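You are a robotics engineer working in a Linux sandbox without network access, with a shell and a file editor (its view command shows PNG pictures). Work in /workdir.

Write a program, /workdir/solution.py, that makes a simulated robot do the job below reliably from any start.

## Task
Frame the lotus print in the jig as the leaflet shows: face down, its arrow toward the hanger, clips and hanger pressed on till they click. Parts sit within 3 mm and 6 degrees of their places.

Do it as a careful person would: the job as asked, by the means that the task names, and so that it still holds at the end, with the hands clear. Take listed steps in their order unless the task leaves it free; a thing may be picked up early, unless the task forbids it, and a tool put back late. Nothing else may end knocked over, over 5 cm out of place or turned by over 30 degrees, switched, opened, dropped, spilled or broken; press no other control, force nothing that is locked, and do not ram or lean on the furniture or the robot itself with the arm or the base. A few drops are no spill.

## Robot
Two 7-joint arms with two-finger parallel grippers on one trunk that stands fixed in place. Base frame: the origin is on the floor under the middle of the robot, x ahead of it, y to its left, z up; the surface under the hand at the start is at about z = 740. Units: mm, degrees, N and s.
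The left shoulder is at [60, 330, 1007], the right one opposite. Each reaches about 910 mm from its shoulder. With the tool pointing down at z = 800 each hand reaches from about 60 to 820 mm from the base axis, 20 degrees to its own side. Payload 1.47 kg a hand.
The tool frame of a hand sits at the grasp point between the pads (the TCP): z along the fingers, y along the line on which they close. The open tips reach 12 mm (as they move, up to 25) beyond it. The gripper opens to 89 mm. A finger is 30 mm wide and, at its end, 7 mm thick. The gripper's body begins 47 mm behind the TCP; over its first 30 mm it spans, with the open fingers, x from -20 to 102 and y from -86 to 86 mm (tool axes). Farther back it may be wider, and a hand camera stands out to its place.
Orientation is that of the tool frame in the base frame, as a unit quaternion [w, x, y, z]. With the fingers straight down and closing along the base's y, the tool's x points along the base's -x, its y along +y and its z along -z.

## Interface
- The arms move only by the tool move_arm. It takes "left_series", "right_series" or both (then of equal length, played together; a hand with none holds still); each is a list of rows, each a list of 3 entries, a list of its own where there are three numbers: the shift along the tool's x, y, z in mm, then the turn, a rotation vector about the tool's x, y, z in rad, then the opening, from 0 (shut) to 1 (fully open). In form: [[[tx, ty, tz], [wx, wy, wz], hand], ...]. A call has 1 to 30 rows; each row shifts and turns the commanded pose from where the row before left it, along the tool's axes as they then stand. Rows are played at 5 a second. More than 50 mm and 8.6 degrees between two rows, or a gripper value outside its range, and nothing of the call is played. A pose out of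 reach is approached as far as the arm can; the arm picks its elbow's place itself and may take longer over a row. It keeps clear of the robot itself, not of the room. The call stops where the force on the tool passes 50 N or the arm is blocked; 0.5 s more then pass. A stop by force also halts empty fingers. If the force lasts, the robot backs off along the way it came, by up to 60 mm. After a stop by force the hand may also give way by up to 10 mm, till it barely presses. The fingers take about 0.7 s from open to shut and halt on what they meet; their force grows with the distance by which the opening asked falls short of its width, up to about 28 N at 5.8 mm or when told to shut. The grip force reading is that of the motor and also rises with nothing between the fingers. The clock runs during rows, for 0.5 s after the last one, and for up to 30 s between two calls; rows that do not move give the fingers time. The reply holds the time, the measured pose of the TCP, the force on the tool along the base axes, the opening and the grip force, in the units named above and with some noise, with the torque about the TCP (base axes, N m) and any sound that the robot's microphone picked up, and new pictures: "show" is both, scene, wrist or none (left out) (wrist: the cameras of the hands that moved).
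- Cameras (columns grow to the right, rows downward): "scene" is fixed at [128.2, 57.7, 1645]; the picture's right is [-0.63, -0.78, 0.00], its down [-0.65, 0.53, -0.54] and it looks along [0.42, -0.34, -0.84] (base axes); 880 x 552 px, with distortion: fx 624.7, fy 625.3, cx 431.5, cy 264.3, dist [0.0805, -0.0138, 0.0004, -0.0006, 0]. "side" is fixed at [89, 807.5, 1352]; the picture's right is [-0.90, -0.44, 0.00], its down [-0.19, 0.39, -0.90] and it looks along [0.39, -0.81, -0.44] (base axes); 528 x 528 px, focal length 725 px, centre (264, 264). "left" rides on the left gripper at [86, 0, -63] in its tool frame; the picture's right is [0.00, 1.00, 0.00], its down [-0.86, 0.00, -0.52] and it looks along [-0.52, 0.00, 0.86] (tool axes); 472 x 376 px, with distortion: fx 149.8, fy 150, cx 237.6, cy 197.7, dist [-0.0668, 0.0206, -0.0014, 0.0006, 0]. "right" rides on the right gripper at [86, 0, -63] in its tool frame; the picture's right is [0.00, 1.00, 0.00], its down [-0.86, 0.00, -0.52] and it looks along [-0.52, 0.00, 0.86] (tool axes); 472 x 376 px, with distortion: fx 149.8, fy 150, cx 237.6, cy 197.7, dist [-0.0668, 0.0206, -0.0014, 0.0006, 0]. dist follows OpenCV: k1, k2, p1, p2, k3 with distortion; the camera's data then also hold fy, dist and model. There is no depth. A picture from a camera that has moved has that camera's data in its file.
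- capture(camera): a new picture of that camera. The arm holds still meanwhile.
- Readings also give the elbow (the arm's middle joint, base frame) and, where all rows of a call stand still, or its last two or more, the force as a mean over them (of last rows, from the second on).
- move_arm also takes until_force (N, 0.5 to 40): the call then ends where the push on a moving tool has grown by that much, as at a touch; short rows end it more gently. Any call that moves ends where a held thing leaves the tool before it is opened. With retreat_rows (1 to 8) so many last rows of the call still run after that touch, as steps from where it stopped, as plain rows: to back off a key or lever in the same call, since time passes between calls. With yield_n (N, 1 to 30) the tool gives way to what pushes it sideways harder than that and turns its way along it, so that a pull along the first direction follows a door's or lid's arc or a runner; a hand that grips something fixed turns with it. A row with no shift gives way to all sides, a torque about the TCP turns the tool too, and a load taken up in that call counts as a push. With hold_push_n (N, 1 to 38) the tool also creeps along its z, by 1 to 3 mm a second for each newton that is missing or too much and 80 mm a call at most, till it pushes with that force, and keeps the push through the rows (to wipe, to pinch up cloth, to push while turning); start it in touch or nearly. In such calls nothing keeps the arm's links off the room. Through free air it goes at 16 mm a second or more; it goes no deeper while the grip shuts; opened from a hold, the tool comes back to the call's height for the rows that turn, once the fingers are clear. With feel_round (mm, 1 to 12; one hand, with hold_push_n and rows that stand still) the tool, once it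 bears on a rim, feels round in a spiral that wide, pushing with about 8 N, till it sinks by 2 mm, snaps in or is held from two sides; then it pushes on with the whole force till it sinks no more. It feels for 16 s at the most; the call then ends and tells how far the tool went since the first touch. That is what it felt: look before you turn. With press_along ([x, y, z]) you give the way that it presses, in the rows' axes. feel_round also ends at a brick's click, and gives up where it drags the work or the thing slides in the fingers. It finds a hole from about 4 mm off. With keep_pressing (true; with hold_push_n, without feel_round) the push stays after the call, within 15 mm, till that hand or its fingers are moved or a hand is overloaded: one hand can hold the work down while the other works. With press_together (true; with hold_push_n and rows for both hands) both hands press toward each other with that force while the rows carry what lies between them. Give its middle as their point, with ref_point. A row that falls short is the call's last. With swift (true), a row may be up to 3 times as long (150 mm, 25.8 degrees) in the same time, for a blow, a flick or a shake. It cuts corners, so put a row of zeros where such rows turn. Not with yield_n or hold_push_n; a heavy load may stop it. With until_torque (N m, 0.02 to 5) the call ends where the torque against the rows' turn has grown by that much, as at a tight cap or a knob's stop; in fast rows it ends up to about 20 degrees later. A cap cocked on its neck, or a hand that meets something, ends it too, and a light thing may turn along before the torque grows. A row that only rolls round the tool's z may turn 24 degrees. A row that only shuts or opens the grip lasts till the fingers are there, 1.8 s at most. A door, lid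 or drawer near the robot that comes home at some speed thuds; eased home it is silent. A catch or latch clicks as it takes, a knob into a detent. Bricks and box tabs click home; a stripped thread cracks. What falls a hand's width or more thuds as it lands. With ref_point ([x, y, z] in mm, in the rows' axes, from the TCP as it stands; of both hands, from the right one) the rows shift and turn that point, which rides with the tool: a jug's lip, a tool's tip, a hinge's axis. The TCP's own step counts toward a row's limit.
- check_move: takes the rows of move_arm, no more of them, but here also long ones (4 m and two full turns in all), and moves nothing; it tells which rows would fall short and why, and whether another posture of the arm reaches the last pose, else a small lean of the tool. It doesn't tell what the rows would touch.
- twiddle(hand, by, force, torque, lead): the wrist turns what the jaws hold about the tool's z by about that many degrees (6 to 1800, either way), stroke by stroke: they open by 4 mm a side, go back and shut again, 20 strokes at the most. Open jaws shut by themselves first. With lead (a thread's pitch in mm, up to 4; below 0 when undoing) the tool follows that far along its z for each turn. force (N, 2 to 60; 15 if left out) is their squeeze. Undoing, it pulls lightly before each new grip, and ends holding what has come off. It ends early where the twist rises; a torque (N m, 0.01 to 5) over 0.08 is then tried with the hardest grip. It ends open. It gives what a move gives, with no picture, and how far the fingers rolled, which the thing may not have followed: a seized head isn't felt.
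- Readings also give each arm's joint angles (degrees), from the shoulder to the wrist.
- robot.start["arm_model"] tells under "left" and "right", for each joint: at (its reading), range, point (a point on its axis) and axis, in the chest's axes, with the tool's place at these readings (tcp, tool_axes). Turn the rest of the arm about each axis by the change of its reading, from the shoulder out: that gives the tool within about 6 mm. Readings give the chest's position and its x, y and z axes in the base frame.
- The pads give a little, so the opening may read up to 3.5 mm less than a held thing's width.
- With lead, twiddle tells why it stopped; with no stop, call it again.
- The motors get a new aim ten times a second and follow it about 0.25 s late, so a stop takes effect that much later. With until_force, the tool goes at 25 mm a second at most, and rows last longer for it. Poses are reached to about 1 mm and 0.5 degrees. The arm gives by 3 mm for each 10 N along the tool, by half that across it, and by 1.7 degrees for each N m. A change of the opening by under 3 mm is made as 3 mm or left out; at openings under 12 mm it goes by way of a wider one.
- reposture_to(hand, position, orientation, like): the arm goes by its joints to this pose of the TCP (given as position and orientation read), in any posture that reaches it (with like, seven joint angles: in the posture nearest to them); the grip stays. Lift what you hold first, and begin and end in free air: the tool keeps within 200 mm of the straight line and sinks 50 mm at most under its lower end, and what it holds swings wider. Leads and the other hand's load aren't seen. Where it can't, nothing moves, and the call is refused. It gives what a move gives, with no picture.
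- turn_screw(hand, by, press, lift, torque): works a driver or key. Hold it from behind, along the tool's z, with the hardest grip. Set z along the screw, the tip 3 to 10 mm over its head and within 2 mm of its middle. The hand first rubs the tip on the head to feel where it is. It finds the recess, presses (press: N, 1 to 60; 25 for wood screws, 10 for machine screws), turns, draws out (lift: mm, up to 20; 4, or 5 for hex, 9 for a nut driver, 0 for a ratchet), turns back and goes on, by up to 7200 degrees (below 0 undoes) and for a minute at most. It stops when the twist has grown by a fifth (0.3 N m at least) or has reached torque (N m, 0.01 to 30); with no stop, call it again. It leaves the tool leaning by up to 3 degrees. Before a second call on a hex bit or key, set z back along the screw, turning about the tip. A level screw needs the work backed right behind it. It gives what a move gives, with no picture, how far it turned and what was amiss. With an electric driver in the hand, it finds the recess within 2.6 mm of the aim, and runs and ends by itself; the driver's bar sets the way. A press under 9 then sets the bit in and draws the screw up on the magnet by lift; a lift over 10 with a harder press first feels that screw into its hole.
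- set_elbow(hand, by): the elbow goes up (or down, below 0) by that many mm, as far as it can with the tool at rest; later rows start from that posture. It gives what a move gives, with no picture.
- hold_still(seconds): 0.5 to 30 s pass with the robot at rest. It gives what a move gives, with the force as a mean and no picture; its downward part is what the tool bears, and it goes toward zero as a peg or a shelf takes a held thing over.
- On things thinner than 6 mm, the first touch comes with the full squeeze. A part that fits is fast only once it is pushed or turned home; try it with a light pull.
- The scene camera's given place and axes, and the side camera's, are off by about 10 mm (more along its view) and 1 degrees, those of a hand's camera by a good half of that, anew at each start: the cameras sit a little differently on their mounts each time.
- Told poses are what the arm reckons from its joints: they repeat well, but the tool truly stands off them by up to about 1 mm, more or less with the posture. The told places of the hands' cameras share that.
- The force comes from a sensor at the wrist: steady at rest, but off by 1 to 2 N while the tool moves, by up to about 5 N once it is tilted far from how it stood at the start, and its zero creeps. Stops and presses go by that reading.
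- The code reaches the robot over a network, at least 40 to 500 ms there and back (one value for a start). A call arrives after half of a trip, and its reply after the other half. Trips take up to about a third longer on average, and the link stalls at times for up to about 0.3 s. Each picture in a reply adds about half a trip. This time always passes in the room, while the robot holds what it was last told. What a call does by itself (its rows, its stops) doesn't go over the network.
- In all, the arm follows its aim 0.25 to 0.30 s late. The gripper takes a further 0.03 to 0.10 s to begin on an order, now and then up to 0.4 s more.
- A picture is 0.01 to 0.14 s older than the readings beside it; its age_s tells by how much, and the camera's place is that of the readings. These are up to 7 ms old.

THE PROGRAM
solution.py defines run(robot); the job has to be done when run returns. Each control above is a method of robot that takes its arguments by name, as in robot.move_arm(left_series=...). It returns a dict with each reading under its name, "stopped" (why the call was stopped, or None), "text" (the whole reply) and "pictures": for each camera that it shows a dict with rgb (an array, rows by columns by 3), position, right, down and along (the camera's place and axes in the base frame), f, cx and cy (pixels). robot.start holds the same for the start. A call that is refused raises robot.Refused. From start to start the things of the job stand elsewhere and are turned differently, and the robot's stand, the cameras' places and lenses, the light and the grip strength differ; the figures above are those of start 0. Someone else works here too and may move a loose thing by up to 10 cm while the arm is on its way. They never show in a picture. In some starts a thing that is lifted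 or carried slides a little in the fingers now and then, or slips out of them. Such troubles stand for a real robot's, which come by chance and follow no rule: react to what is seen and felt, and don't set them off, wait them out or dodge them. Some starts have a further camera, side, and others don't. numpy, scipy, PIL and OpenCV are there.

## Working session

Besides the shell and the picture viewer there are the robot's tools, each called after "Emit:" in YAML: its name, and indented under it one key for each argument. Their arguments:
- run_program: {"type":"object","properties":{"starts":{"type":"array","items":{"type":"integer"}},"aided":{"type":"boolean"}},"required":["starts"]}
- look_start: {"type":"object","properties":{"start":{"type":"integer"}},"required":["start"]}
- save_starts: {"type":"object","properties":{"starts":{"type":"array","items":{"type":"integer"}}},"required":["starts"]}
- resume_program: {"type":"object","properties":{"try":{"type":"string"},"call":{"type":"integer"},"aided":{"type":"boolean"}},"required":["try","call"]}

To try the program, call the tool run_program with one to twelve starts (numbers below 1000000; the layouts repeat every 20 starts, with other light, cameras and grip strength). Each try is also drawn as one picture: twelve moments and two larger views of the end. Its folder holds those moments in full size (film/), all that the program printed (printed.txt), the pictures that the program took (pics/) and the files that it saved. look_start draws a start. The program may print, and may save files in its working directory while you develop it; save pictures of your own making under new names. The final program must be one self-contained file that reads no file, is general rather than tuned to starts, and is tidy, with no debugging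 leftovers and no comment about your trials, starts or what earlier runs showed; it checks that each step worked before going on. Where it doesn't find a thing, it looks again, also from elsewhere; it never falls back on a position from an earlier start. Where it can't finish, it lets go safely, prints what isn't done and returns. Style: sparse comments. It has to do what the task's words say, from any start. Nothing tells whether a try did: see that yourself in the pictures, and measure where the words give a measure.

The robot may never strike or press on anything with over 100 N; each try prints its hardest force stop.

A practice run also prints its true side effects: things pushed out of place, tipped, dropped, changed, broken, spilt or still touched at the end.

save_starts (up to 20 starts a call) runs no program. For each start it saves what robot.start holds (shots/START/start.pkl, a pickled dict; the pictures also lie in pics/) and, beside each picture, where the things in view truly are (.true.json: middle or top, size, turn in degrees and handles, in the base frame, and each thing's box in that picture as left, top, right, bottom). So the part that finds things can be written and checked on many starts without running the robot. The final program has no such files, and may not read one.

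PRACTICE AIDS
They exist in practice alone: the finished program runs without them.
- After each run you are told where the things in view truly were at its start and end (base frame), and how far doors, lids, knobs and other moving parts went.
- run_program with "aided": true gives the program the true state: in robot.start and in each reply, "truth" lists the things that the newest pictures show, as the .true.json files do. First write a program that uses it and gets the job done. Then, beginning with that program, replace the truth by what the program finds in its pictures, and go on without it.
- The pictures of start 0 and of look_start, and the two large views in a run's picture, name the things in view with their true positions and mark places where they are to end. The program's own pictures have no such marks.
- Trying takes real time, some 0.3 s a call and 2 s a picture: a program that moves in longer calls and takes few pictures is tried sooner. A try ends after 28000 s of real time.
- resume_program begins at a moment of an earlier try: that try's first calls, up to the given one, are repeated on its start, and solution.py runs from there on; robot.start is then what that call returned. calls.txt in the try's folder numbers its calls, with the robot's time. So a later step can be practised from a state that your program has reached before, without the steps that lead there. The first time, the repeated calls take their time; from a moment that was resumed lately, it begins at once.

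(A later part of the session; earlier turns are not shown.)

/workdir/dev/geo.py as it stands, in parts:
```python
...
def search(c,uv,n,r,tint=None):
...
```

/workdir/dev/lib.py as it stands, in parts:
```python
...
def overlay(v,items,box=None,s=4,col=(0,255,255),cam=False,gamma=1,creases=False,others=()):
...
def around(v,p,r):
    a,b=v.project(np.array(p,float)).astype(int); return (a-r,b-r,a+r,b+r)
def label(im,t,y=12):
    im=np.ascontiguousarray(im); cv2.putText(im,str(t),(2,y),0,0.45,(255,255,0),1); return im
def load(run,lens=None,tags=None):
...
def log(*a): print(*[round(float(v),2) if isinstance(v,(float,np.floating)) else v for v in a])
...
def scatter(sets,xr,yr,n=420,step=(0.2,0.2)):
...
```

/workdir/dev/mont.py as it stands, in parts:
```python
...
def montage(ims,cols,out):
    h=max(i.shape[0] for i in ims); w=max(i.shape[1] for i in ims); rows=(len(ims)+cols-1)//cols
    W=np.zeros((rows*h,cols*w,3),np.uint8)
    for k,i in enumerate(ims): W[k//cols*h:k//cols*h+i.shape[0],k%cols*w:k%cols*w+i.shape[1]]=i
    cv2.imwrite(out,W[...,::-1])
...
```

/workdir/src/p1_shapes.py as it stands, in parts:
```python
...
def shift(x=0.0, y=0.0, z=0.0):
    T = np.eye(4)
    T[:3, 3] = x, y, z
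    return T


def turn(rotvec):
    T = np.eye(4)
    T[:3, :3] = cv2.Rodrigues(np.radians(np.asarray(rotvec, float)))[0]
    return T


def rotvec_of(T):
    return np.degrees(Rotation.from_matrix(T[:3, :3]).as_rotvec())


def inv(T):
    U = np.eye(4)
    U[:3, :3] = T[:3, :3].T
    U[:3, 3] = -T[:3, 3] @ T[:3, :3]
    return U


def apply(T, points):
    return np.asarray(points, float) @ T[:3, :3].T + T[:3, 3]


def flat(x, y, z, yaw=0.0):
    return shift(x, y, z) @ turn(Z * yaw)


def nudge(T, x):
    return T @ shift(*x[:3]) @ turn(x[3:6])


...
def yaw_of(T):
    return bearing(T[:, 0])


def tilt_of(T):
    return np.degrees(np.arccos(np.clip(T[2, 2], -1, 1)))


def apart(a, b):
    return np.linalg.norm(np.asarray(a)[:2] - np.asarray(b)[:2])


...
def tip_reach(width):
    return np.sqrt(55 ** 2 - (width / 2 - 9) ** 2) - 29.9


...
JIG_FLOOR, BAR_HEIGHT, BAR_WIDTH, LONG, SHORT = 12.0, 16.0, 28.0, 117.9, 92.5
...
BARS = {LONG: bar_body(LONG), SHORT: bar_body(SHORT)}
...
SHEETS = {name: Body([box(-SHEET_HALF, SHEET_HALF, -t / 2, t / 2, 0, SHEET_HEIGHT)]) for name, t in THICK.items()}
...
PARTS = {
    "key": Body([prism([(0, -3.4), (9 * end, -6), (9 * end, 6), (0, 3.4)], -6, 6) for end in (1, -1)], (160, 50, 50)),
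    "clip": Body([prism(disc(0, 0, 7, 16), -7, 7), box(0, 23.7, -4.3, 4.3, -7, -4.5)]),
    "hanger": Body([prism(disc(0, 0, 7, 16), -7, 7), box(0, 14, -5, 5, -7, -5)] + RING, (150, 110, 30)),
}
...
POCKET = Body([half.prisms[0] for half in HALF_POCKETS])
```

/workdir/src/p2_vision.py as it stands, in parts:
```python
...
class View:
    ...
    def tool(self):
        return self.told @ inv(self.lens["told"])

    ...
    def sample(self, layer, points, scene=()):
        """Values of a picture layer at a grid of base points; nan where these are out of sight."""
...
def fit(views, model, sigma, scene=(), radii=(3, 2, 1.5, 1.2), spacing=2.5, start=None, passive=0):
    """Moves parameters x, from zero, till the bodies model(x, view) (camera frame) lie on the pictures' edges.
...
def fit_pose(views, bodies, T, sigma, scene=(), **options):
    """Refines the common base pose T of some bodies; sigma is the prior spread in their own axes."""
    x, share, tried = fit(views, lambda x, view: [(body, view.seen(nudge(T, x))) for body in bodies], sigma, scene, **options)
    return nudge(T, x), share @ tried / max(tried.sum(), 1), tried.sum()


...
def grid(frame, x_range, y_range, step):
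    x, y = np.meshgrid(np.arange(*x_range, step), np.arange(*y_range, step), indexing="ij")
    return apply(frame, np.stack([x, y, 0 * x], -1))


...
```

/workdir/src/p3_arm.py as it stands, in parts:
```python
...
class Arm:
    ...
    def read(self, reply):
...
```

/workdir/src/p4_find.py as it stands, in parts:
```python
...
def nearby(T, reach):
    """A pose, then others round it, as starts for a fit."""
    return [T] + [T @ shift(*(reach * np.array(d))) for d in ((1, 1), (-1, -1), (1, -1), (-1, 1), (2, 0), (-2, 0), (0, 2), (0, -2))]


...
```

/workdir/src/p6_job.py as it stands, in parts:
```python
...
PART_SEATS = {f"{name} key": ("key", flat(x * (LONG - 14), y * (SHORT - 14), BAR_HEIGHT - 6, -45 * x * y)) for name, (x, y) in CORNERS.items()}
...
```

View /workdir/v/a.png

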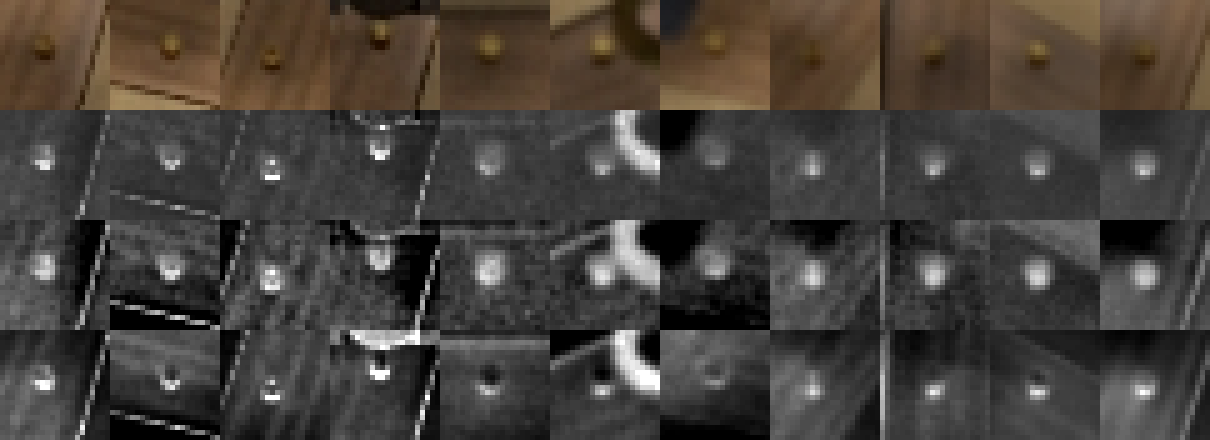

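```bash
cd /workdir/dev && cat > t44.py <<'E'
exec(open('lib.py').read())
import re
def spot_pin(view,foot,mode=0):
    level=flat(*foot[:2],foot[2]+2.2)
    points=grid(level,(-8,8.1),(-8,8.1),0.25)
    I=view.sample(view.image,points); I=I/np.nanmedian(I,(0,1))
    f=np.nan_to_num((I[...,0]+I[...,1])/2-I[...,2] if mode==0 else np.log((I[...,1]+.1)/(I[...,2]+.1)) if mode==1 else I[...,1]-I[...,2]).astype(np.float32)
    layer=cv2.GaussianBlur(f,(0,0),6)-cv2.GaussianBlur(f,(0,0),14)
    layer=layer*np.exp(-0.5*(np.linalg.norm(points-level[:3,3],axis=-1)/12)**2)**0
    at=np.unravel_index(layer[12:-12,12:-12].argmax(),layer[12:-12,12:-12].shape)
    w=np.maximum(layer-0.8*layer[12:-12,12:-12][at],0)*(np.linalg.norm(points-points[12:-12,12:-12][at],axis=-1)<3)
    return (points*w[...,None]).sum((0,1))/w.sum()-2.2*Z, layer[12:-12,12:-12][at]
goal,ih,jig,seen=pickle.load(open('/workdir/runs/014_start24/goal.pkl','rb'))
for v in load('014_start24')[3:]:
    print(v.n,round(yaw_of(v.tool)),[spot_pin(v,apply(jig@seen,(0,0,-7)),m)[0][:2] for m in range(3)])
print('entry',apply(goal,(-2.1,0.15,0))[:2])
ent=[('012_start4',91,412),('012_start4',159,641),('012_start24',90,493),('012_start24',101,619),('012_start24',108,674),('012_start24',123,838),('012_start24',129,855),('012_start44',103,314),('012_start44',109,357),('012_start44',115,402),('012_start44',121,419),('012_start44',127,444),('012_start10',98,479),('012_start10',110,516)]
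cache={}
for run,n,c in ent:
    if run not in cache: cache[run]={v.n:v for v in load(run)}
    vs=cache[run]; v=vs[n-1]; s=v.state
    line_=[l for l in open('/workdir/runs/%s/moves.txt'%run) if l.startswith('%d '%c)][0]
    pos=np.array(eval(re.search(r' t [\d.]+ (\[[^]]*\])',line_).group(1)))
    kind,_,ih=s['held']
    pads_=shift(z=tip_reach(14)-5); f=lambda x: nudge(pads_,x)@inv(pads_)@ih
    x,share,tried=fit([v],lambda x,view:[(PARTS[kind],view.seen(view.tool@f(x)))],[2, 0.5, 0.7, 1, 4, 2],spacing=1.5); ih1=f(x)
    R=(s['jig']@min((S for kk,S in PART_SEATS.values() if kk==kind),key=lambda S:apart((s['jig']@S)[:3,3],pos)))
    T=R@inv(ih1); T[:3,3]=pos   # tool at entry
    x2,sh,_=fit([v],lambda x,view:[(PARTS[kind],view.seen(view.tool@nudge(np.eye(4),x)@ih))],[2,0.5,0.01,0.01,0.01,2],spacing=1.5); ih2=nudge(np.eye(4),x2)@ih
    first='hover' not in vs[n-2].tag
    pins=[spot_pin(v,apply(R,(0,0,-7)),m) for m in range(3)]
    print(run,n-1,kind,first,'refit dx %.1f'%x2[0],'miss',[((apply(T@ih2,(0,0,-7))-p)@T[:3,:3])[:2] for p,_ in pins],np.round([q for _,q in pins],2))
E
python3 t44.py
```

```text
3 15 [array([ 463.47, -265.04]), array([ 464.36, -264.96]), array([ 463.15, -265.16])]
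4 105 [array([ 463.65, -264.43]), array([ 463.59, -264.28]), array([ 463.71, -264.89])]
5 -165 [array([ 464.11, -264.57]), array([ 463.09, -264.95]), array([ 464.43, -264.46])]
6 15 [array([ 463.67, -264.83]), array([ 464.28, -264.81]), array([ 463.29, -264.87])]
7 15 [array([ 463.38, -264.99]), array([ 464.37, -264.82]), array([ 462.72, -265.15])]
8 15 [array([ 462.85, -264.98]), array([ 463.52, -264.84]), array([ 462.22, -265.14])]
entry [ 462.13 -265.46]
012_start4 90 clip True refit dx -1.9 miss [array([-1.14, -0.32]), array([-2.09, -0.47]), array([-0.44, -0.17])] [0.17 0.18 0.18]
012_start4 158 hanger True refit dx -0.9 miss [array([-2.2 , -0.51]), array([-3.  , -0.59]), array([-1.53, -0.47])] [0.14 0.14 0.15]
012_start24 89 clip False refit dx -0.3 miss [array([-1.51,  0.46]), array([-2.41,  0.5 ]), array([-0.93,  0.42])] [0.18 0.31 0.17]
012_start24 100 clip True refit dx 0.4 miss [array([2.48, 0.22]), array([1.49, 0.41]), array([2.97, 0.2 ])] [0.22 0.26 0.22]
012_start24 107 clip False refit dx -0.0 miss [array([-1.87, -0.17]), array([-3.06, -0.3 ]), array([-1.39, -0.18])] [0.19 0.25 0.2 ]
012_start24 122 clip False refit dx 0.5 miss [array([-0.23, -0.72]), array([-0.74, -0.85]), array([ 0.17, -0.65])] [0.16 0.22 0.16]
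012_start24 128 hanger True refit dx -0.2 miss [array([0.61, 2.02]), array([0.15, 5.76]), array([1.08, 1.87])] [0.17 0.29 0.16]
012_start44 102 clip True refit dx -1.7 miss [array([-1.3 ,  0.46]), array([-1.23,  0.34]), array([-0.84,  0.39])] [0.15 0.13 0.14]
012_start44 108 clip True refit dx -1.0 miss [array([-0.49, -0.  ]), array([-1.28,  0.06]), array([-0.  , -0.06])] [0.14 0.17 0.14]
012_start44 114 clip True refit dx -2.5 miss [array([-0.85,  0.41]), array([-1.15,  0.32]), array([-0.58,  0.32])] [0.15 0.2  0.14]
012_start44 120 clip True refit dx -1.1 miss [array([-1.02,  0.17]), array([-1.69,  0.2 ]), array([-0.44,  0.24])] [0.15 0.18 0.15]
012_start44 126 hanger True refit dx -1.1 miss [array([-1.33,  0.63]), array([-1.97,  0.75]), array([-0.97,  0.67])] [0.16 0.21 0.15]
012_start10 97 clip True refit dx -0.3 miss [array([-0.27, -0.44]), array([-0.89, -0.44]), array([ 0.1 , -0.45])] [0.17 0.2  0.16]
012_start10 109 clip True refit dx -1.0 miss [array([-1.68, -1.18]), array([-2.33, -1.31]), array([-1.41, -1.19])] [0.16 0.22 0.15]
```

```bash
cd /workdir && for s in 4 24 44 10 30 50; do echo == $s; grep "start key\|pressed .*key\|seated .*key\|seat key\|in hand key\|halves\|take key\|pinch key\|Trouble\|Lost" runs/012_start$s/log.txt | grep -v raise | sed 's/  */ /g; s/\[c[0-9]* p[0-9]*\] //; s/array//g' | awk '/^start /{ n++; if(n==1) f=$0; l=$0; next } { if(n) {print "  hops",n,f,l; n=0}; print}' | sed 's/start key \(\[[^]]*\]\) \[[^]]*\] \[[^]]*\]/\1/g' | grep -v "^take\|^pinch\|^halves" | tr '\n' '|' | sed 's/|in hand/\nin hand/g; s/in hand key/IH/g; s/ False//g' | cut -c1-330; echo; done
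```

```text
== 4
IH [-0.79 -0.14 0.91 -0. -2.49 -0.09] [0.64] [44.]|seat key [ 0.76 -0.23 -0. ] -0.18 0.87 38.0|  hops 1 [-0.36 -0.1 3.5 ] [-0.36 -0.1 3.5 ]|pressed near right key -0.62 -0.82 [ 1.5 -2.7 4.1]|seated near right key [1.1 0.25 0.32] [-0.02 -0.18 -0.2 ] 0.98 49.0
IH [-1.55 0. 0.62 0.04 -7.1 -0.19] [1.] [32.]|seat key [-0.23 0.63 -0. ] -0.85 0.81 37.0|  hops 12 [-0.32 0.49 10.12] [0.78 2.01 5.82]|pressed near left key -0.63 -0.73 [-10.7 -7.1 31.1]|seated near left key [-0.58 0.48 -0.18] [-0.03 0.13 -1.72] 0.9 50.0
IH [-0.63 0.07 0.48 -0.04 -4.97 0.14] [0.97] [32.]|seat key [ 1.26 -0.56 -0. ] 0.17 0.69 36.0|  hops 1 [ 0.6 -0.83 5.14] [ 0.6 -0.83 5.14]|pressed far right key -0.82 -1.02 [-17.3 -2.8 31.2]|seated far right key [ 1.49 -0.7 0.23] [ 0.04 -0.05 -0.42] 0.96 50.0
IH [-1.02 -0.08 0.63 0.15 -5.49 -0.45] [1.] [32.]|seat key [-0.48 0.99 -0. ] -0.43 0.88 34.0|  hops 14 [-0.94 0.5 10.17] [-0.44 -1.27 5.87]|pressed far left key -1.13 -1.23 [-17.3 -7.6 31.8]|seated far left key [-0.81 0.2 0.26] [ 0.02 -0.22 2.33] 0.89 44.0|<run_path>.Lost: the clip is not where it was|<run_path>.Lost: the clip w

== 24
IH [-0.25 -0.12 0.53 0.06 0.23 -0.12] [0.93] [30.]|seat key [ 0.51 0.07 -0. ] -0.29 1.0 34.0|  hops 1 [-0.57 0.25 5.22] [-0.57 0.25 5.22]|pressed near right key -0.68 -0.58 [ 0.2 -0.3 0.7]|seated near right key [ 0.78 -0.58 -0.12] [ 0.01 0.16 -0.31] 1.0 44.0
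IH [ 0.77 -0.04 0.39 -0.18 -3.8 0.82] [0.96] [28.]|seat key [-0.08 0.58 -0. ] 0.0 0.72 25.0|  hops 1 [0.33 0.43 4.75] [0.33 0.43 4.75]|pressed near left key -1.01 -1.11 [-12.3 -8.3 33.2]|seated near left key [-0.9 0.55 -0.14] [0.07 0.11 2.88] 0.85 39.0
IH [ 0.12 -0.04 0.35 -0.16 -4.95 0.73] [1.] [29.]|seat key [ 0.05 -1.04 -0. ] -0.24 0.81 32.0|  hops 5 [ 0.64 -0.38 12.84] [0.01 0.62 5.63]|pressed far right key -0.77 -0.97 [-14.2 -1.3 30.4]|seated far right key [ 0.57 0.26 -0.13] [-0.04 0.25 -1.43] 0.98 43.0
IH [-0.29 -0.17 0.31 0.2 3.61 -0.66] [0.86] [22.]|seat key [-1.18 0.25 -0. ] -0.39 1.0 25.0|  hops 1 [-0.18 0.09 5.4 ] [-0.18 0.09 5.4 ]|pressed far left key -1.21 -1.21 [-15.1 -6.5 33. ]|seated far left key [-1.73 -0.51 -0.11] [-0.08 0.1 1.5 ] 0.91 44.0|<run_path>.Trouble: the clip does not find its place|<run_path>.Trouble: th

== 44
IH [ 0.24 -0.08 0.46 -0.12 -5.26 0.59] [0.97] [30.]|seat key [ 1.24 -0.67 0. ] 0.02 0.77 31.0|  hops 2 [-0.69 0.11 10.56] [0.48 0.26 6.25]|pressed near right key -0.33 -0.43 [-15.5 -3.4 32.5]|seated near right key [ 1.96 -0.95 0.13] [-0.02 -0.25 -0.11] 0.93 40.0|<run_path>.Trouble: the jig cannot be made out|<run_path>.Trouble: 
IH [-0.09 0.03 0.69 -0.06 5.9 0.53] [1.] [36.]|seat key [-0.47 -1.77 -0. ] 0.11 0.67 36.0|  hops 1 [0.48 0.45 9.33] [0.48 0.45 9.33]|pressed far right key -0.67 -0.77 [-15. -0.2 31.2]|seated far right key [ 0.3 -0.71 -0.22] [-0.09 0.25 -2.95] 0.8 46.0
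IH [-0.92 -0.09 0.01 -0.04 0.58 -0.13] [0.84] [25.]|seat key [-0.02 0.53 -0. ] 0.27 0.75 28.0|  hops 6 [-0.1 0.87 12.54] [-0.83 -0.13 6.24]|pressed far left key -0.16 -0.26 [-16.5 -5.3 31.9]|seated far left key [-1.14 -0.8 0.21] [0.05 0.04 0.25] 0.9 40.0|

== 10
IH [ 0.23 -0.02 0.57 -0.07 -6.03 0.23] [0.93] [29.]|seat key [ 0.02 -1.34 -0. ] -0.34 0.66 32.0|  hops 1 [0.17 0.26 5.97] [0.17 0.26 5.97]|pressed near right key -0.65 -0.75 [-13.4 -2.8 33.2]|seated near right key [ 0.51 -1.86 -0.05] [-0.21 -0.06 -0.15] 0.87 54.0
IH [-0.29 -0.31 0.22 -0.14 1.57 -0.07] [0.96] [23.]|seat key [-1.6 -0.19 0. ] -0.28 0.71 28.0|  hops 1 [0.68 0.12 5.84] [0.68 0.12 5.84]|pressed near left key -0.95 -1.05 [-10.8 -7.5 31.6]|seated near left key [-2.7 0.57 -0.08] [-0. 0.2 -2.39] 0.92 37.0|<run_path>.Lost: the key was missed by the fingers
IH [ 0.15 0.05 0.49 -0.18 -5.18 0.58] [1.] [29.]|seat key [-0.51 -0.47 -0. ] 0.47 0.95 39.0|  hops 1 [ 0.09 -0.64 5.75] [ 0.09 -0.64 5.75]|pressed far right key -0.66 -0.86 [-14. 0. 31.9]|seated far right key [-0.72 -0.32 -0.17] [-0.03 0.34 -0.78] 0.83 48.0
IH [ 0.49 -0.44 0.17 0.41 -0.76 -0.13] [0.84] [31.]|seat key [-1.4 0.37 0. ] -0.22 0.63 27.0|  hops 1 [0.54 0.09 4.96] [0.54 0.09 4.96]|pressed far left key -1.15 -1.04 [-14.2 -6.4 31.7]|seated far left key [-1.45 -0.23 0.22] [-0.04 -0.21 1.19] 0.95 44.0|<run_path>.Trouble: the clip does not find its place|<run_path>.Trouble: th

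== 30
<run_path>.Lost: the plain short bar slipped out of the fingers|<run_path>.Lost: the plain short bar was missed by the fingers|<run_path>.Lost: the plain short bar was missed by the fingers|<run_path>.Lost: the plain short bar was missed by the fingers|<run_path>.Lost: the pinned short bar is not where it was|<run_path>.Lost: th
IH [-0.59 0.08 0.32 0.11 -4.43 -0.55] [0.9] [29.]|seat key [ 1.03 -2.95 0. ] -0.42 0.52 33.0|  hops 18 [ 0.04 -0.27 12.53] [ 1.39 0.86 12.33]
IH [-0.13 -0.47 0.27 0.48 -2.75 -1.33] [0.94] [32.]|seat key [ 0.9 1.22 -0. ] -0.45 0.42 40.0|  hops 18 [ 0.43 0.36 12.7 ] [ 1.47 0.32 12.5 ]|<run_path>.Trouble: the key does not find its place
IH [ 0.09 -0.02 0.5 -0.21 -6.46 0.73] [1.] [29.]|seat key [ 0.04 -1.23 0. ] -0.13 0.34 32.0|  hops 18 [ 0.41 0.47 13.56] [ 1.74 0.1 13.67]
IH [ 0.15 -0.03 0.1 -0.04 -1.17 0.16] [0.93] [29.]|seat key [ 0.16 -1.62 0. ] 0.15 0.53 34.0|  hops 18 [-0.28 0.51 13.78] [ 2.08 0.2 13.77]|<run_path>.Trouble: the key does not find its place
IH [-0.11 0.13 0.47 0. -6.64 -0.18] [0.89] [28.]|seat key [ 1.45 -1.72 0. ] -0.34 0.32 44.0|  hops 18 [ 0.22 0.31 13.06] [ 1.35 0.61 13.07]
IH [ 0.07 -0.25 0.19 0.28 -2.4 -0.84] [0.97] [30.]|seat key [-2.74 -0.25 -0. ] -0.15 0.41 39.0|  hops 18 [-0.02 -0.93 13.58] [ 1.84 0.06 13.46]|<run_path>.Trouble: the key does not find its place
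IH [ 1.08 -0.13 -0.37 0.12 -2.95 -0.4 ] [0.88] [26.]|seat key [ 0.99 -0.19 -0. ] -0.01 0.71 34.0|  hops 4 [ 0.3 0.16 13.25] [-0.34 0.66 8.05]|pressed near right key 0.12 -0.08 [-11.9 -2.6 31. ]|seated near right key [ 0.82 -0.3 0.25] [ 0.01 -0.27 0.55] 0.92 39.0
IH [-0.12 -0.03 0.34 0.12 -3.68 -0.59] [0.9] [30.]|seat key [ 1.4 -0.89 0. ] 0.52 0.97 38.0|  hops 1 [-0.06 0.54 6.61] [-0.06 0.54 6.61]|pressed near left key -0.23 -0.33 [-10.2 -9.7 32.8]|seated near left key [-0.1 -1.02 0.07] [ 0.01 0.25 -0.35] 1.0 47.0
IH [ 0.99 0. 0.52 0.01 -4.49 -0.3 ] [0.97] [30.]|seat key [ 0.15 -1.27 0. ] 0.13 1.0 35.0|  hops 1 [ 0.21 -0. 4.82] [ 0.21 -0. 4.82]|pressed far right key -1.6 -1.7 [-15.3 1.3 31. ]|seated far right key [ 0.4 0.32 -0.18] [-0.07 0.23 0.93] 0.95 39.0
IH [-1.17 -0.02 0.52 0.01 3.36 -0.01] [1.] [29.]|seat key [ 0.26 1.16 -0. ] -0.57 1.0 35.0|  hops 6 [ 0.91 0.05 11.22] [-0.53 -1.37 4.22]|pressed far left key -1.04 -1.04 [-15.2 -4.9 32. ]|seated far left key [-0.56 0.04 0.31] [ 0.02 -0.22 1.6 ] 0.93 46.0|<run_path>.Lost: the mount slipped out of the fingers|<run_path>.Lost: the

== 50
IH [-1.96 -0.32 0.18 0.21 -4.72 -0.47] [0.91] [34.]|seat key [-0.55 0.13 -0. ] -0.97 0.67 36.0|  hops 2 [0.12 0.39 9.61] [-0.17 -0.24 9.31]|pressed near right key 10.89 8.09 [-10.8 -0.1 33.3]|seated near right key [-0.66 0.19 -0.06] [ 0. -0.01 -3.54] 0.46 39.0
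IH [ 0.16 0.48 0.32 -0.3 1.05 -0.19] [0.81] [26.]|seat key [-0.91 -0.3 0. ] -0.04 0.55 29.0|  hops 1 [-0.43 -0.22 5.5 ] [-0.43 -0.22 5.5 ]|pressed near left key -1.03 -1.13 [-13.1 -8.5 32.9]|seated near left key [-1. 0.1 0.08] [ 0.26 -0.2 4.02] 0.73 49.0
IH [-0.44 -0.22 0.31 -0.08 -4.09 0.84] [0.91] [34.]|seat key [ 0.64 -1.16 -0. ] 0.66 0.67 43.0|  hops 1 [-0.56 -0.5 4.7 ] [-0.56 -0.5 4.7 ]|pressed far right key -0.56 -0.56 [-16.3 0.8 31.2]|seated far right key [1.27 0.33 0.21] [-0.04 -0.25 0.97] 0.95 40.0|<run_path>.Lost: the key was missed by the fingers|<run_path>.Lost: the 
IH [ 1.45 0.02 0.69 -0.26 -8.51 1.1 ] [0.91] [32.]|seat key [-0.55 0.76 -0. ] -0.28 0.91 34.0|  hops 3 [-0.48 0.03 11.38] [0.51 0.58 6.21]|pressed far left key -1.5 -1.5 [-17.1 -5.4 32.3]|seated far left key [-0.47 0.42 0.26] [ 0.03 -0.09 1.51] 0.9 58.0|<run_path>.Lost: the backing slipped out of the fingers|<run_path>.Lost: the
```

```bash
cd /workdir/dev && cat > t45.py <<'E'
exec(open('lib.py').read())
ims=[]
for run in ('012_start30','012_start50','012_start4','012_start44'):
    k=0
    for v in load(run):
        s=v.state
        if s and s['held'] and s['held'][0]=='key' and 'hover' in v.tag and 'find_jig' not in v.tag:
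            c=(v.tool@s['held'][2])[:3,3]
            seat=min((S for kk,S in PART_SEATS.values() if kk=='key'),key=lambda S:apart((s['jig']@S)[:3,3],c))
            T=s['jig']@seat@shift(z=6); k+=1
            if k<=(8 if run[-2:]=='30' else 4 if run[-2:]!='44' else 8): ims.append(label(overlay(v,[(POCKET,T)],around(v,T[:3,3]+Z*8,26),4,gamma=0.7),'%s %d'%(run[-2:],v.n)))
montage(ims,6,'/workdir/v/a.png')
E
python3 t45.py
```

```text
(no output)
```

View /workdir/v/a.png

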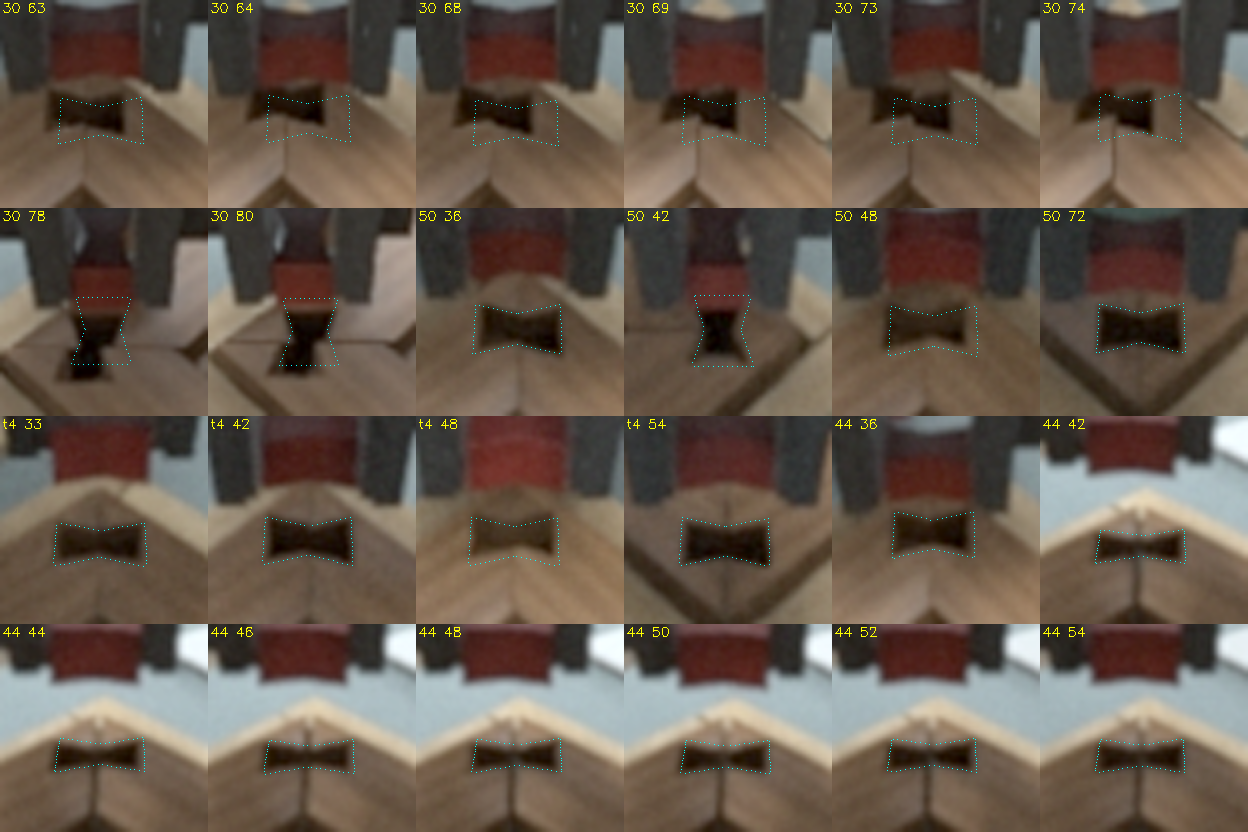

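```bash
cd /workdir/dev && grep -h "bar seated" ../runs/012_start*/log.txt | sed 's/  */ /g' | cut -c1-120; cat > t46.py <<'E'
exec(open('lib.py').read())
vs={v.n:v for v in load('012_start30')}
for n in (58,63,64,69,74,80,84,85,86,90,95):
    v=vs[n]; print(n,v.tag[-40:],[(t['name'][:5],t['centre'],t['yaw'],t['tilt']) for t in v.truth if 'bar' in t['name'] or 'jig' in t['name']])
E
python3 t46.py; grep -n "CKPT\|Trouble:" ../runs/012_start30/log.txt | head -20; cat ../runs/012_start30/printed.txt | head -20;  grep "\] jig" ../runs/012_start44/log.txt | sed -n 8,16p
```

```text
[c32 p21] bar seated right bar [0.4 0.9 0.27] [ 0.13 0.16 -0.01] 0.78 0.91
[c41 p24] bar seated left bar [-0.68 0.56 0.7 ] [ 0.22 -0.07 0.37] 0.62 1.33
[c50 p27] bar seated near bar [0.12 0.11 0.18] [ 0.06 -0.04 0.25] 0.62 0.51
[c66 p30] bar seated far bar [-0.09 -0.29 0.46] [ 0.16 -0.04 -0.75] 0.7 1.54
[c30 p21] bar seated right bar [-0. 0.57 0.18] [ 0.09 -0.01 0.63] 0.76 1.87
[c40 p24] bar seated left bar [-1.25 0.8 0.61] [0.27 0.02 0.24] 0.77 1.39
[c49 p27] bar seated near bar [-0.88 0.37 0.25] [ 0. -0.05 0.06] 0.72 0.92
[c61 p30] bar seated far bar [1.03 0.36 0.44] [ 0.19 -0.01 0.23] 0.8 1.03
[c37 p23] bar seated right bar [0.83 0.86 0.82] [ 0.32 -0.03 -0.04] 0.71 1.05
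[c49 p26] bar seated left bar [-0.26 0.94 0.55] [ 0.18 -0.03 -0.5 ] 0.57 1.97
[c98 p41] bar seated near bar [1.56 0.81 0.3 ] [ 0.06 -0.01 -0.94] 0.67 2.33
[c119 p44] bar seated near bar [ 1.02 1.44 -0.01] [-0.09 -0.06 0.19] 0.7 1.77
[c157 p54] bar seated far bar [-0.48 -0.8 0.07] [-0.03 -0.09 -0.21] 0.77 1.13
[c29 p21] bar seated right bar [0. 0.17 0.22] [0.1 0.02 0.25] 0.47 0.68
[c39 p24] bar seated left bar [-0.8 -0. 0.47] [ 0.16 -0.01 -0.31] 0.51 0.81
[c48 p27] bar seated near bar [-1.03 0.1 0.36] [0.01 0.01 0.37] 0.64 1.25
[c60 p30] bar seated far bar [ 1.33 -0.89 1.11] [ 0.28 -0.02 0. ] 0.71 1.33
[c30 p21] bar seated right bar [0.85 0.14 0.27] [0.13 0.06 0.08] 0.59 0.87
[c40 p24] bar seated left bar [-0.13 0.9 -0.05] [0.04 0.11 0.42] 0.68 1.77
[c49 p27] bar seated near bar [-0.97 0.06 0.27] [0.04 0. 0.24] 0.61 1.12
[c59 p30] bar seated far bar [ 0.38 -0.3 0.37] [0.1 0.04 0.93] 0.67 1.83
[c29 p21] bar seated right bar [-0.92 0.26 0.26] [0.15 0.17 0.32] 0.62 1.1
[c39 p24] bar seated left bar [-2.08 -0.01 0.53] [0.14 0.17 0.42] 0.5 2.33
[c48 p27] bar seated left bar [-0.79 -0.22 0.48] [0.11 0.06 0.37] 0.63 1.02
[c57 p30] bar seated near bar [0.71 0.45 0.53] [ 0.07 -0.03 -0.22] 0.52 0.84
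[c67 p33] bar seated far bar [ 0.49 -0.92 0.49] [ 0.14 -0.03 0.01] 0.78 0.97
58 look_round/see/travel/_play2 [('green', [508.0, -190.0, 750.0], -90.0, 0), ('long ', [509.0, -113.0, 762.0], -180.0, 0), ('pinne', [610.0, -190.0, 762.0], 90.0, 0), ('long ', [508.0, -267.0, 762.0], 0.0, 0), ('plain', [408.0, -191.0, 760.0], -90.0, 0)]
63 start_part/hover/travel/_play2 [('green', [508.0, -190.0, 750.0], -90.0, 0), ('long ', [509.0, -113.0, 762.0], -180.0, 0), ('pinne', [610.0, -190.0, 762.0], 90.0, 0), ('long ', [508.0, -267.0, 762.0], 0.0, 0), ('plain', [408.0, -191.0, 760.0], -90.0, 0)]
64 start_part/hover/travel/_play2 [('green', [508.0, -190.0, 750.0], -90.0, 0), ('long ', [509.0, -113.0, 762.0], -180.0, 0), ('pinne', [610.0, -190.0, 762.0], 90.0, 0), ('long ', [508.0, -267.0, 762.0], 0.0, 0), ('plain', [408.0, -190.0, 760.0], -90.0, 0)]
69 start_part/hover/travel/_play2 [('green', [508.0, -190.0, 750.0], -90.0, 0), ('long ', [509.0, -113.0, 762.0], -180.0, 0), ('pinne', [610.0, -190.0, 762.0], 90.0, 0), ('long ', [509.0, -266.0, 762.0], 0.0, 0), ('plain', [409.0, -190.0, 760.0], -90.0, 0)]
74 start_part/hover/travel/_play2 [('green', [508.0, -190.0, 750.0], -90.0, 0), ('long ', [509.0, -113.0, 762.0], -180.0, 0), ('pinne', [610.0, -190.0, 762.0], 90.0, 0), ('long ', [509.0, -266.0, 762.0], 0.0, 0), ('plain', [409.0, -189.0, 760.0], -90.0, 0)]
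80 start_part/hover/travel/_play2 [('green', [508.0, -190.0, 750.0], -90.0, 0), ('long ', [509.0, -113.0, 762.0], -180.0, 0), ('pinne', [610.0, -190.0, 762.0], 90.0, 0), ('long ', [509.0, -266.0, 762.0], 0.0, 0), ('plain', [409.0, -189.0, 760.0], -89.0, 0)]
84 fetch/inspect/travel/_play2 [('green', [508.0, -190.0, 750.0], -90.0, 0), ('long ', [509.0, -113.0, 762.0], -180.0, 0), ('pinne', [610.0, -190.0, 762.0], 90.0, 0), ('long ', [509.0, -266.0, 762.0], 0.0, 0), ('plain', [408.0, -189.0, 760.0], -90.0, 0)]
85 seat_part/fetch/travel/_play2 [('green', [508.0, -190.0, 750.0], -90.0, 0), ('long ', [509.0, -113.0, 762.0], -180.0, 0), ('pinne', [610.0, -190.0, 762.0], 90.0, 0), ('long ', [509.0, -266.0, 762.0], 0.0, 0), ('plain', [408.0, -189.0, 760.0], -90.0, 0)]
86 start_part/hover/travel/_play2 [('green', [508.0, -190.0, 750.0], -90.0, 0), ('long ', [509.0, -113.0, 762.0], -180.0, 0), ('pinne', [610.0, -190.0, 762.0], 90.0, 0), ('long ', [509.0, -266.0, 762.0], 0.0, 0), ('plain', [408.0, -189.0, 760.0], -90.0, 0)]
90 fetch/inspect/travel/_play2 [('green', [508.0, -190.0, 750.0], -90.0, 0), ('long ', [509.0, -113.0, 762.0], -180.0, 0), ('pinne', [610.0, -190.0, 762.0], 90.0, 0), ('long ', [509.0, -266.0, 762.0], 0.0, 0), ('plain', [408.0, -189.0, 760.0], -90.0, 0)]
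95 fetch/inspect/travel/_play2 [('green', [509.0, -190.0, 750.0], -90.0, 0), ('long ', [509.0, -113.0, 762.0], -180.0, 0), ('pinne', [611.0, -190.0, 762.0], 90.0, 0), ('long ', [510.0, -265.0, 762.0], 0.0, 0), ('plain', [408.0, -189.0, 760.0], -90.0, 0)]
29:[c22 p20] CKPT right bar 22
40:[c37 p23] CKPT left bar 37
49:[c49 p26] CKPT near bar 49
160:[c119 p44] CKPT far bar 119
227:<run_path>.Trouble: the pinned short bar does not go down into the jig
234:[c157 p54] CKPT near right key 157
311:<run_path>.Trouble: the key does not find its place
370:<run_path>.Trouble: the key does not find its place
429:<run_path>.Trouble: the key does not find its place
448:[c453 p83] CKPT near left key 453
461:[c470 p89] CKPT far right key 470
474:[c488 p95] CKPT far left key 488
492:[c515 p101] CKPT pane 515
502:[c540 p104] CKPT mount 540
near bar the plain short bar slipped out of the fingers
near bar the plain short bar was missed by the fingers
near bar the plain short bar was missed by the fingers
near bar the plain short bar was missed by the fingers
far bar the pinned short bar is not where it was
far bar the pinned short bar slipped out of the fingers
far bar the pinned short bar does not go down into the jig
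near right key the key was missed by the fingers
near right key the key does not find its place
near right key the key does not find its place
near right key the key does not find its place
mount the mount slipped out of the fingers
mount the mount slipped out of the fingers
mount the mount slipped out of the fingers
mount the mount slipped out of the fingers
mount the mount slipped out of the fingers
[c59 p30] jig [-0.6   0.15 -0.27] 0.95 135.0
[c79 p37] jig [0.44 0.59 0.66] 0.91 102.0
[c90 p39] jig [ 0.39 -0.16  0.06] 0.99 82.0
[c97 p43] jig [ 6.47 -6.11 -0.09] 1.0 4.0
[c98 p44] jig [0.34 0.22 0.11] 0.91 117.0
[c99 p45] jig [-7.5  -5.87 -0.01] 0.43 46.0
[c100 p46] jig [ 0.22 -0.34  0.07] 0.95 112.0
[c101 p47] jig [-10.65  -7.19  -0.03] 0.36 47.0
[c102 p48] jig [-0.14  0.34  0.08] 0.95 116.0
```

```bash
cd /workdir/dev && cat > t47.py <<'E'
exec(open('lib.py').read())
import re
def things_of(s): return [(PARTS[k] if k in PARTS else SHEETS[k] if k in SHEETS else BARS[LONG if k=='long bar' else SHORT],s['jig']@S) for k,S in s['seated'].values()]
allp=[[],[]]
for run in ('012_start4','012_start24','012_start44','012_start10','012_start50','012_start30'):
    vs={v.n:v for v in load(run)}
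    moves={int(l.split()[0]):l for l in open('/workdir/runs/%s/moves.txt'%run) if l[0].isdigit()}
    hops=collections.OrderedDict()
    for l in open('/workdir/runs/%s/log.txt'%run):
        m=re.match(r'\[c(\d+) p(\d+)\] start key \[([^]]*)\]',l)
        if m: hops.setdefault(int(m.group(2))-1,[]).append((int(m.group(1)),float(m.group(3).split()[2])))
    for n,hs in hops.items():
        if run[-2:]=='30' and n<85: continue
        v=vs[n]; s=v.state; kind,_,ih=s['held']
        pads_=shift(z=tip_reach(18)-5); f=lambda x: nudge(pads_,x)@inv(pads_)@ih
        x,share,tried=fit([v],lambda x,view:[(PARTS[kind],view.seen(view.tool@f(x)))],[2, 0.5, 0.7, 1, 4, 2],spacing=1.5); ih1=f(x)
        x2,sh,_=fit([v],lambda x,view:[(PARTS[kind],view.seen(view.tool@nudge(np.eye(4),x)@ih))],[1.5,0.4,0.01,0.01,0.01,1],spacing=1.5); ih2=nudge(np.eye(4),x2)@ih
        R=(s['jig']@min((S for kk,S in PART_SEATS.values() if kk==kind),key=lambda S:apart((s['jig']@S)[:3,3],v.tool[:3,3])))
        fits=[fit_pose([v],[POCKET],T,[2.5,2.5,0.05,0.01,0.01,1],things_of(s)+[(PARTS['key'],v.tool@ih2)],spacing=1.5) for T in nearby(R@shift(z=6),1.5)[:5]]
        Pk,share,tr_=max(fits,key=lambda a:a[1])
        T=min((R@turn(Z*fl)@inv(ih1) for fl in (0,180)),key=lambda T:np.linalg.norm(rotvec_of(inv(v.tool)@T)))
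        res=[]
        for c,h in hs:
            T[:3,3]=np.array(eval(re.search(r' t [\d.]+ (\[[^]]*\])',moves[c]).group(1)))
            B=apply(T@ih2,(0,0,-6)); miss=((B-Pk[:3,3])@v.tool[:3,:3])[:2]; res.append((miss,h)); allp[h<9].append(miss)
        print(run[-2:],n,'w',v.width,'pitch %.0f'%(180-tilt_of(v.tool)),'dx %.1f sh %.2f'%(x2[0],sh[0]),'pocket %.2f'%share,np.round([a[1] for a in fits],1),'hops',len(hs),'last',res[-1][0],res[-1][1])
cv2.imwrite('/workdir/v/a.png',cv2.dilate(255-scatter([(allp[0],(255,0,0)),(allp[1],(0,160,0))],(-4,4),(-4,4),500,(1,1)),np.ones((2,2)))[...,::-1]*-1+255 if False else cv2.erode(scatter([(allp[0],(255,0,0)),(allp[1],(0,160,0))],(-4,4),(-4,4),500,(1,1)),np.ones((3,3)))[...,::-1])
E
python3 t47.py; grep -h "sheet drawn\|sheet heights" ../runs/01[0-2]*/log.txt | cut -c1-120 | grep -B1 -A1 drawn | head -20
```

```text
t4 33 w 17.9 pitch 12 dx -0.2 sh 0.62 pocket 0.89 [0.9 0.9 0.8 0.9 0.8] hops 1 last [ 2.73 -0.44] 3.5
t4 42 w 17.9 pitch 0 dx -1.5 sh 0.81 pocket 0.84 [0.8 0.8 0.8 0.8 0.8] hops 12 last [-0.47 -0.84] 5.82
t4 48 w 17.9 pitch 0 dx -0.6 sh 0.97 pocket 0.71 [0.7 0.7 0.7 0.7 0.7] hops 1 last [0.26 0.55] 5.14
t4 54 w 17.9 pitch 0 dx -0.9 sh 1.00 pocket 0.91 [0.9 0.9 0.9 0.9 0.9] hops 14 last [-0.23 -0.23] 5.87
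24 33 w 18.0 pitch 12 dx 0.2 sh 0.93 pocket 1.00 [1. 1. 1. 1. 1.] hops 1 last [ 1.96 -0.42] 5.22
24 39 w 18.0 pitch 0 dx 0.7 sh 0.90 pocket 0.72 [0.7 0.7 0.7 0.7 0.7] hops 1 last [ 0.88 -0.78] 4.75
24 48 w 18.0 pitch 0 dx -0.1 sh 1.00 pocket 0.94 [0.8 0.9 0.8 0.9 0.9] hops 5 last [2.57 0.05] 5.63
24 54 w 12.1 pitch 0 dx 0.5 sh 0.72 pocket 1.00 [1. 1. 1. 1. 1.] hops 1 last [0.36 0.06] 5.4
44 36 w 18.0 pitch 3 dx 0.2 sh 0.87 pocket 0.79 [0.8 0.8 0.8 0.8 0.8] hops 2 last [1.47 0.66] 6.25
44 72 w 18.0 pitch 24 dx 0.3 sh 0.75 pocket 0.66 [0.7 0.7 0.7 0.7 0.7] hops 1 last [-0.16 -0.43] 9.33
44 78 w 12.1 pitch 0 dx -0.8 sh 0.85 pocket 0.80 [0.8 0.8 0.8 0.8 0.8] hops 6 last [0.86 0.02] 6.24
10 33 w 18.0 pitch 0 dx 0.4 sh 0.79 pocket 0.76 [0.7 0.7 0.8 0.7 0.7] hops 1 last [1.39 0.21] 5.97
10 39 w 12.0 pitch 0 dx 0.1 sh 0.92 pocket 0.83 [0.8 0.7 0.8 0.7 0.8] hops 1 last [1.3 0.2] 5.84
10 51 w 18.0 pitch 0 dx 0.3 sh 0.80 pocket 1.00 [1. 1. 1. 1. 1.] hops 1 last [ 0.44 -0.08] 5.75
10 60 w 12.0 pitch 0 dx 0.6 sh 0.89 pocket 0.72 [0.7 0.7 0.7 0.7 0.7] hops 1 last [ 0.56 -0.17] 4.96
50 36 w 18.0 pitch 0 dx -2.1 sh 0.81 pocket 0.70 [0.7 0.7 0.7 0.7 0.7] hops 2 last [0.48 0.15] 9.31
50 42 w 12.1 pitch 0 dx 0.6 sh 0.81 pocket 0.56 [0.5 0.6 0.5 0.6 0.5] hops 1 last [-4.65  0.98] 5.5
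50 48 w 18.0 pitch 0 dx -0.5 sh 0.81 pocket 0.67 [0.7 0.6 0.5 0.6 0.5] hops 1 last [-0.08 -0.48] 4.7
50 72 w 18.0 pitch 0 dx 1.6 sh 0.55 pocket 0.94 [0.9 0.9 0.9 0.9 0.9] hops 3 last [2.19 0.12] 6.21
30 86 w 17.9 pitch 0 dx -0.1 sh 0.83 pocket 0.97 [0.9 1.  0.9 0.9 1. ] hops 1 last [1.17 0.1 ] 6.61
30 92 w 17.9 pitch 0 dx 1.3 sh 0.90 pocket 0.97 [0.5 1.  0.5 1.  0.4] hops 1 last [1.1  0.06] 4.82
30 98 w 17.9 pitch 12 dx -0.3 sh 1.00 pocket 1.00 [1.  0.4 1.  0.4 1. ] hops 6 last [ 0.29 -0.52] 4.22
```

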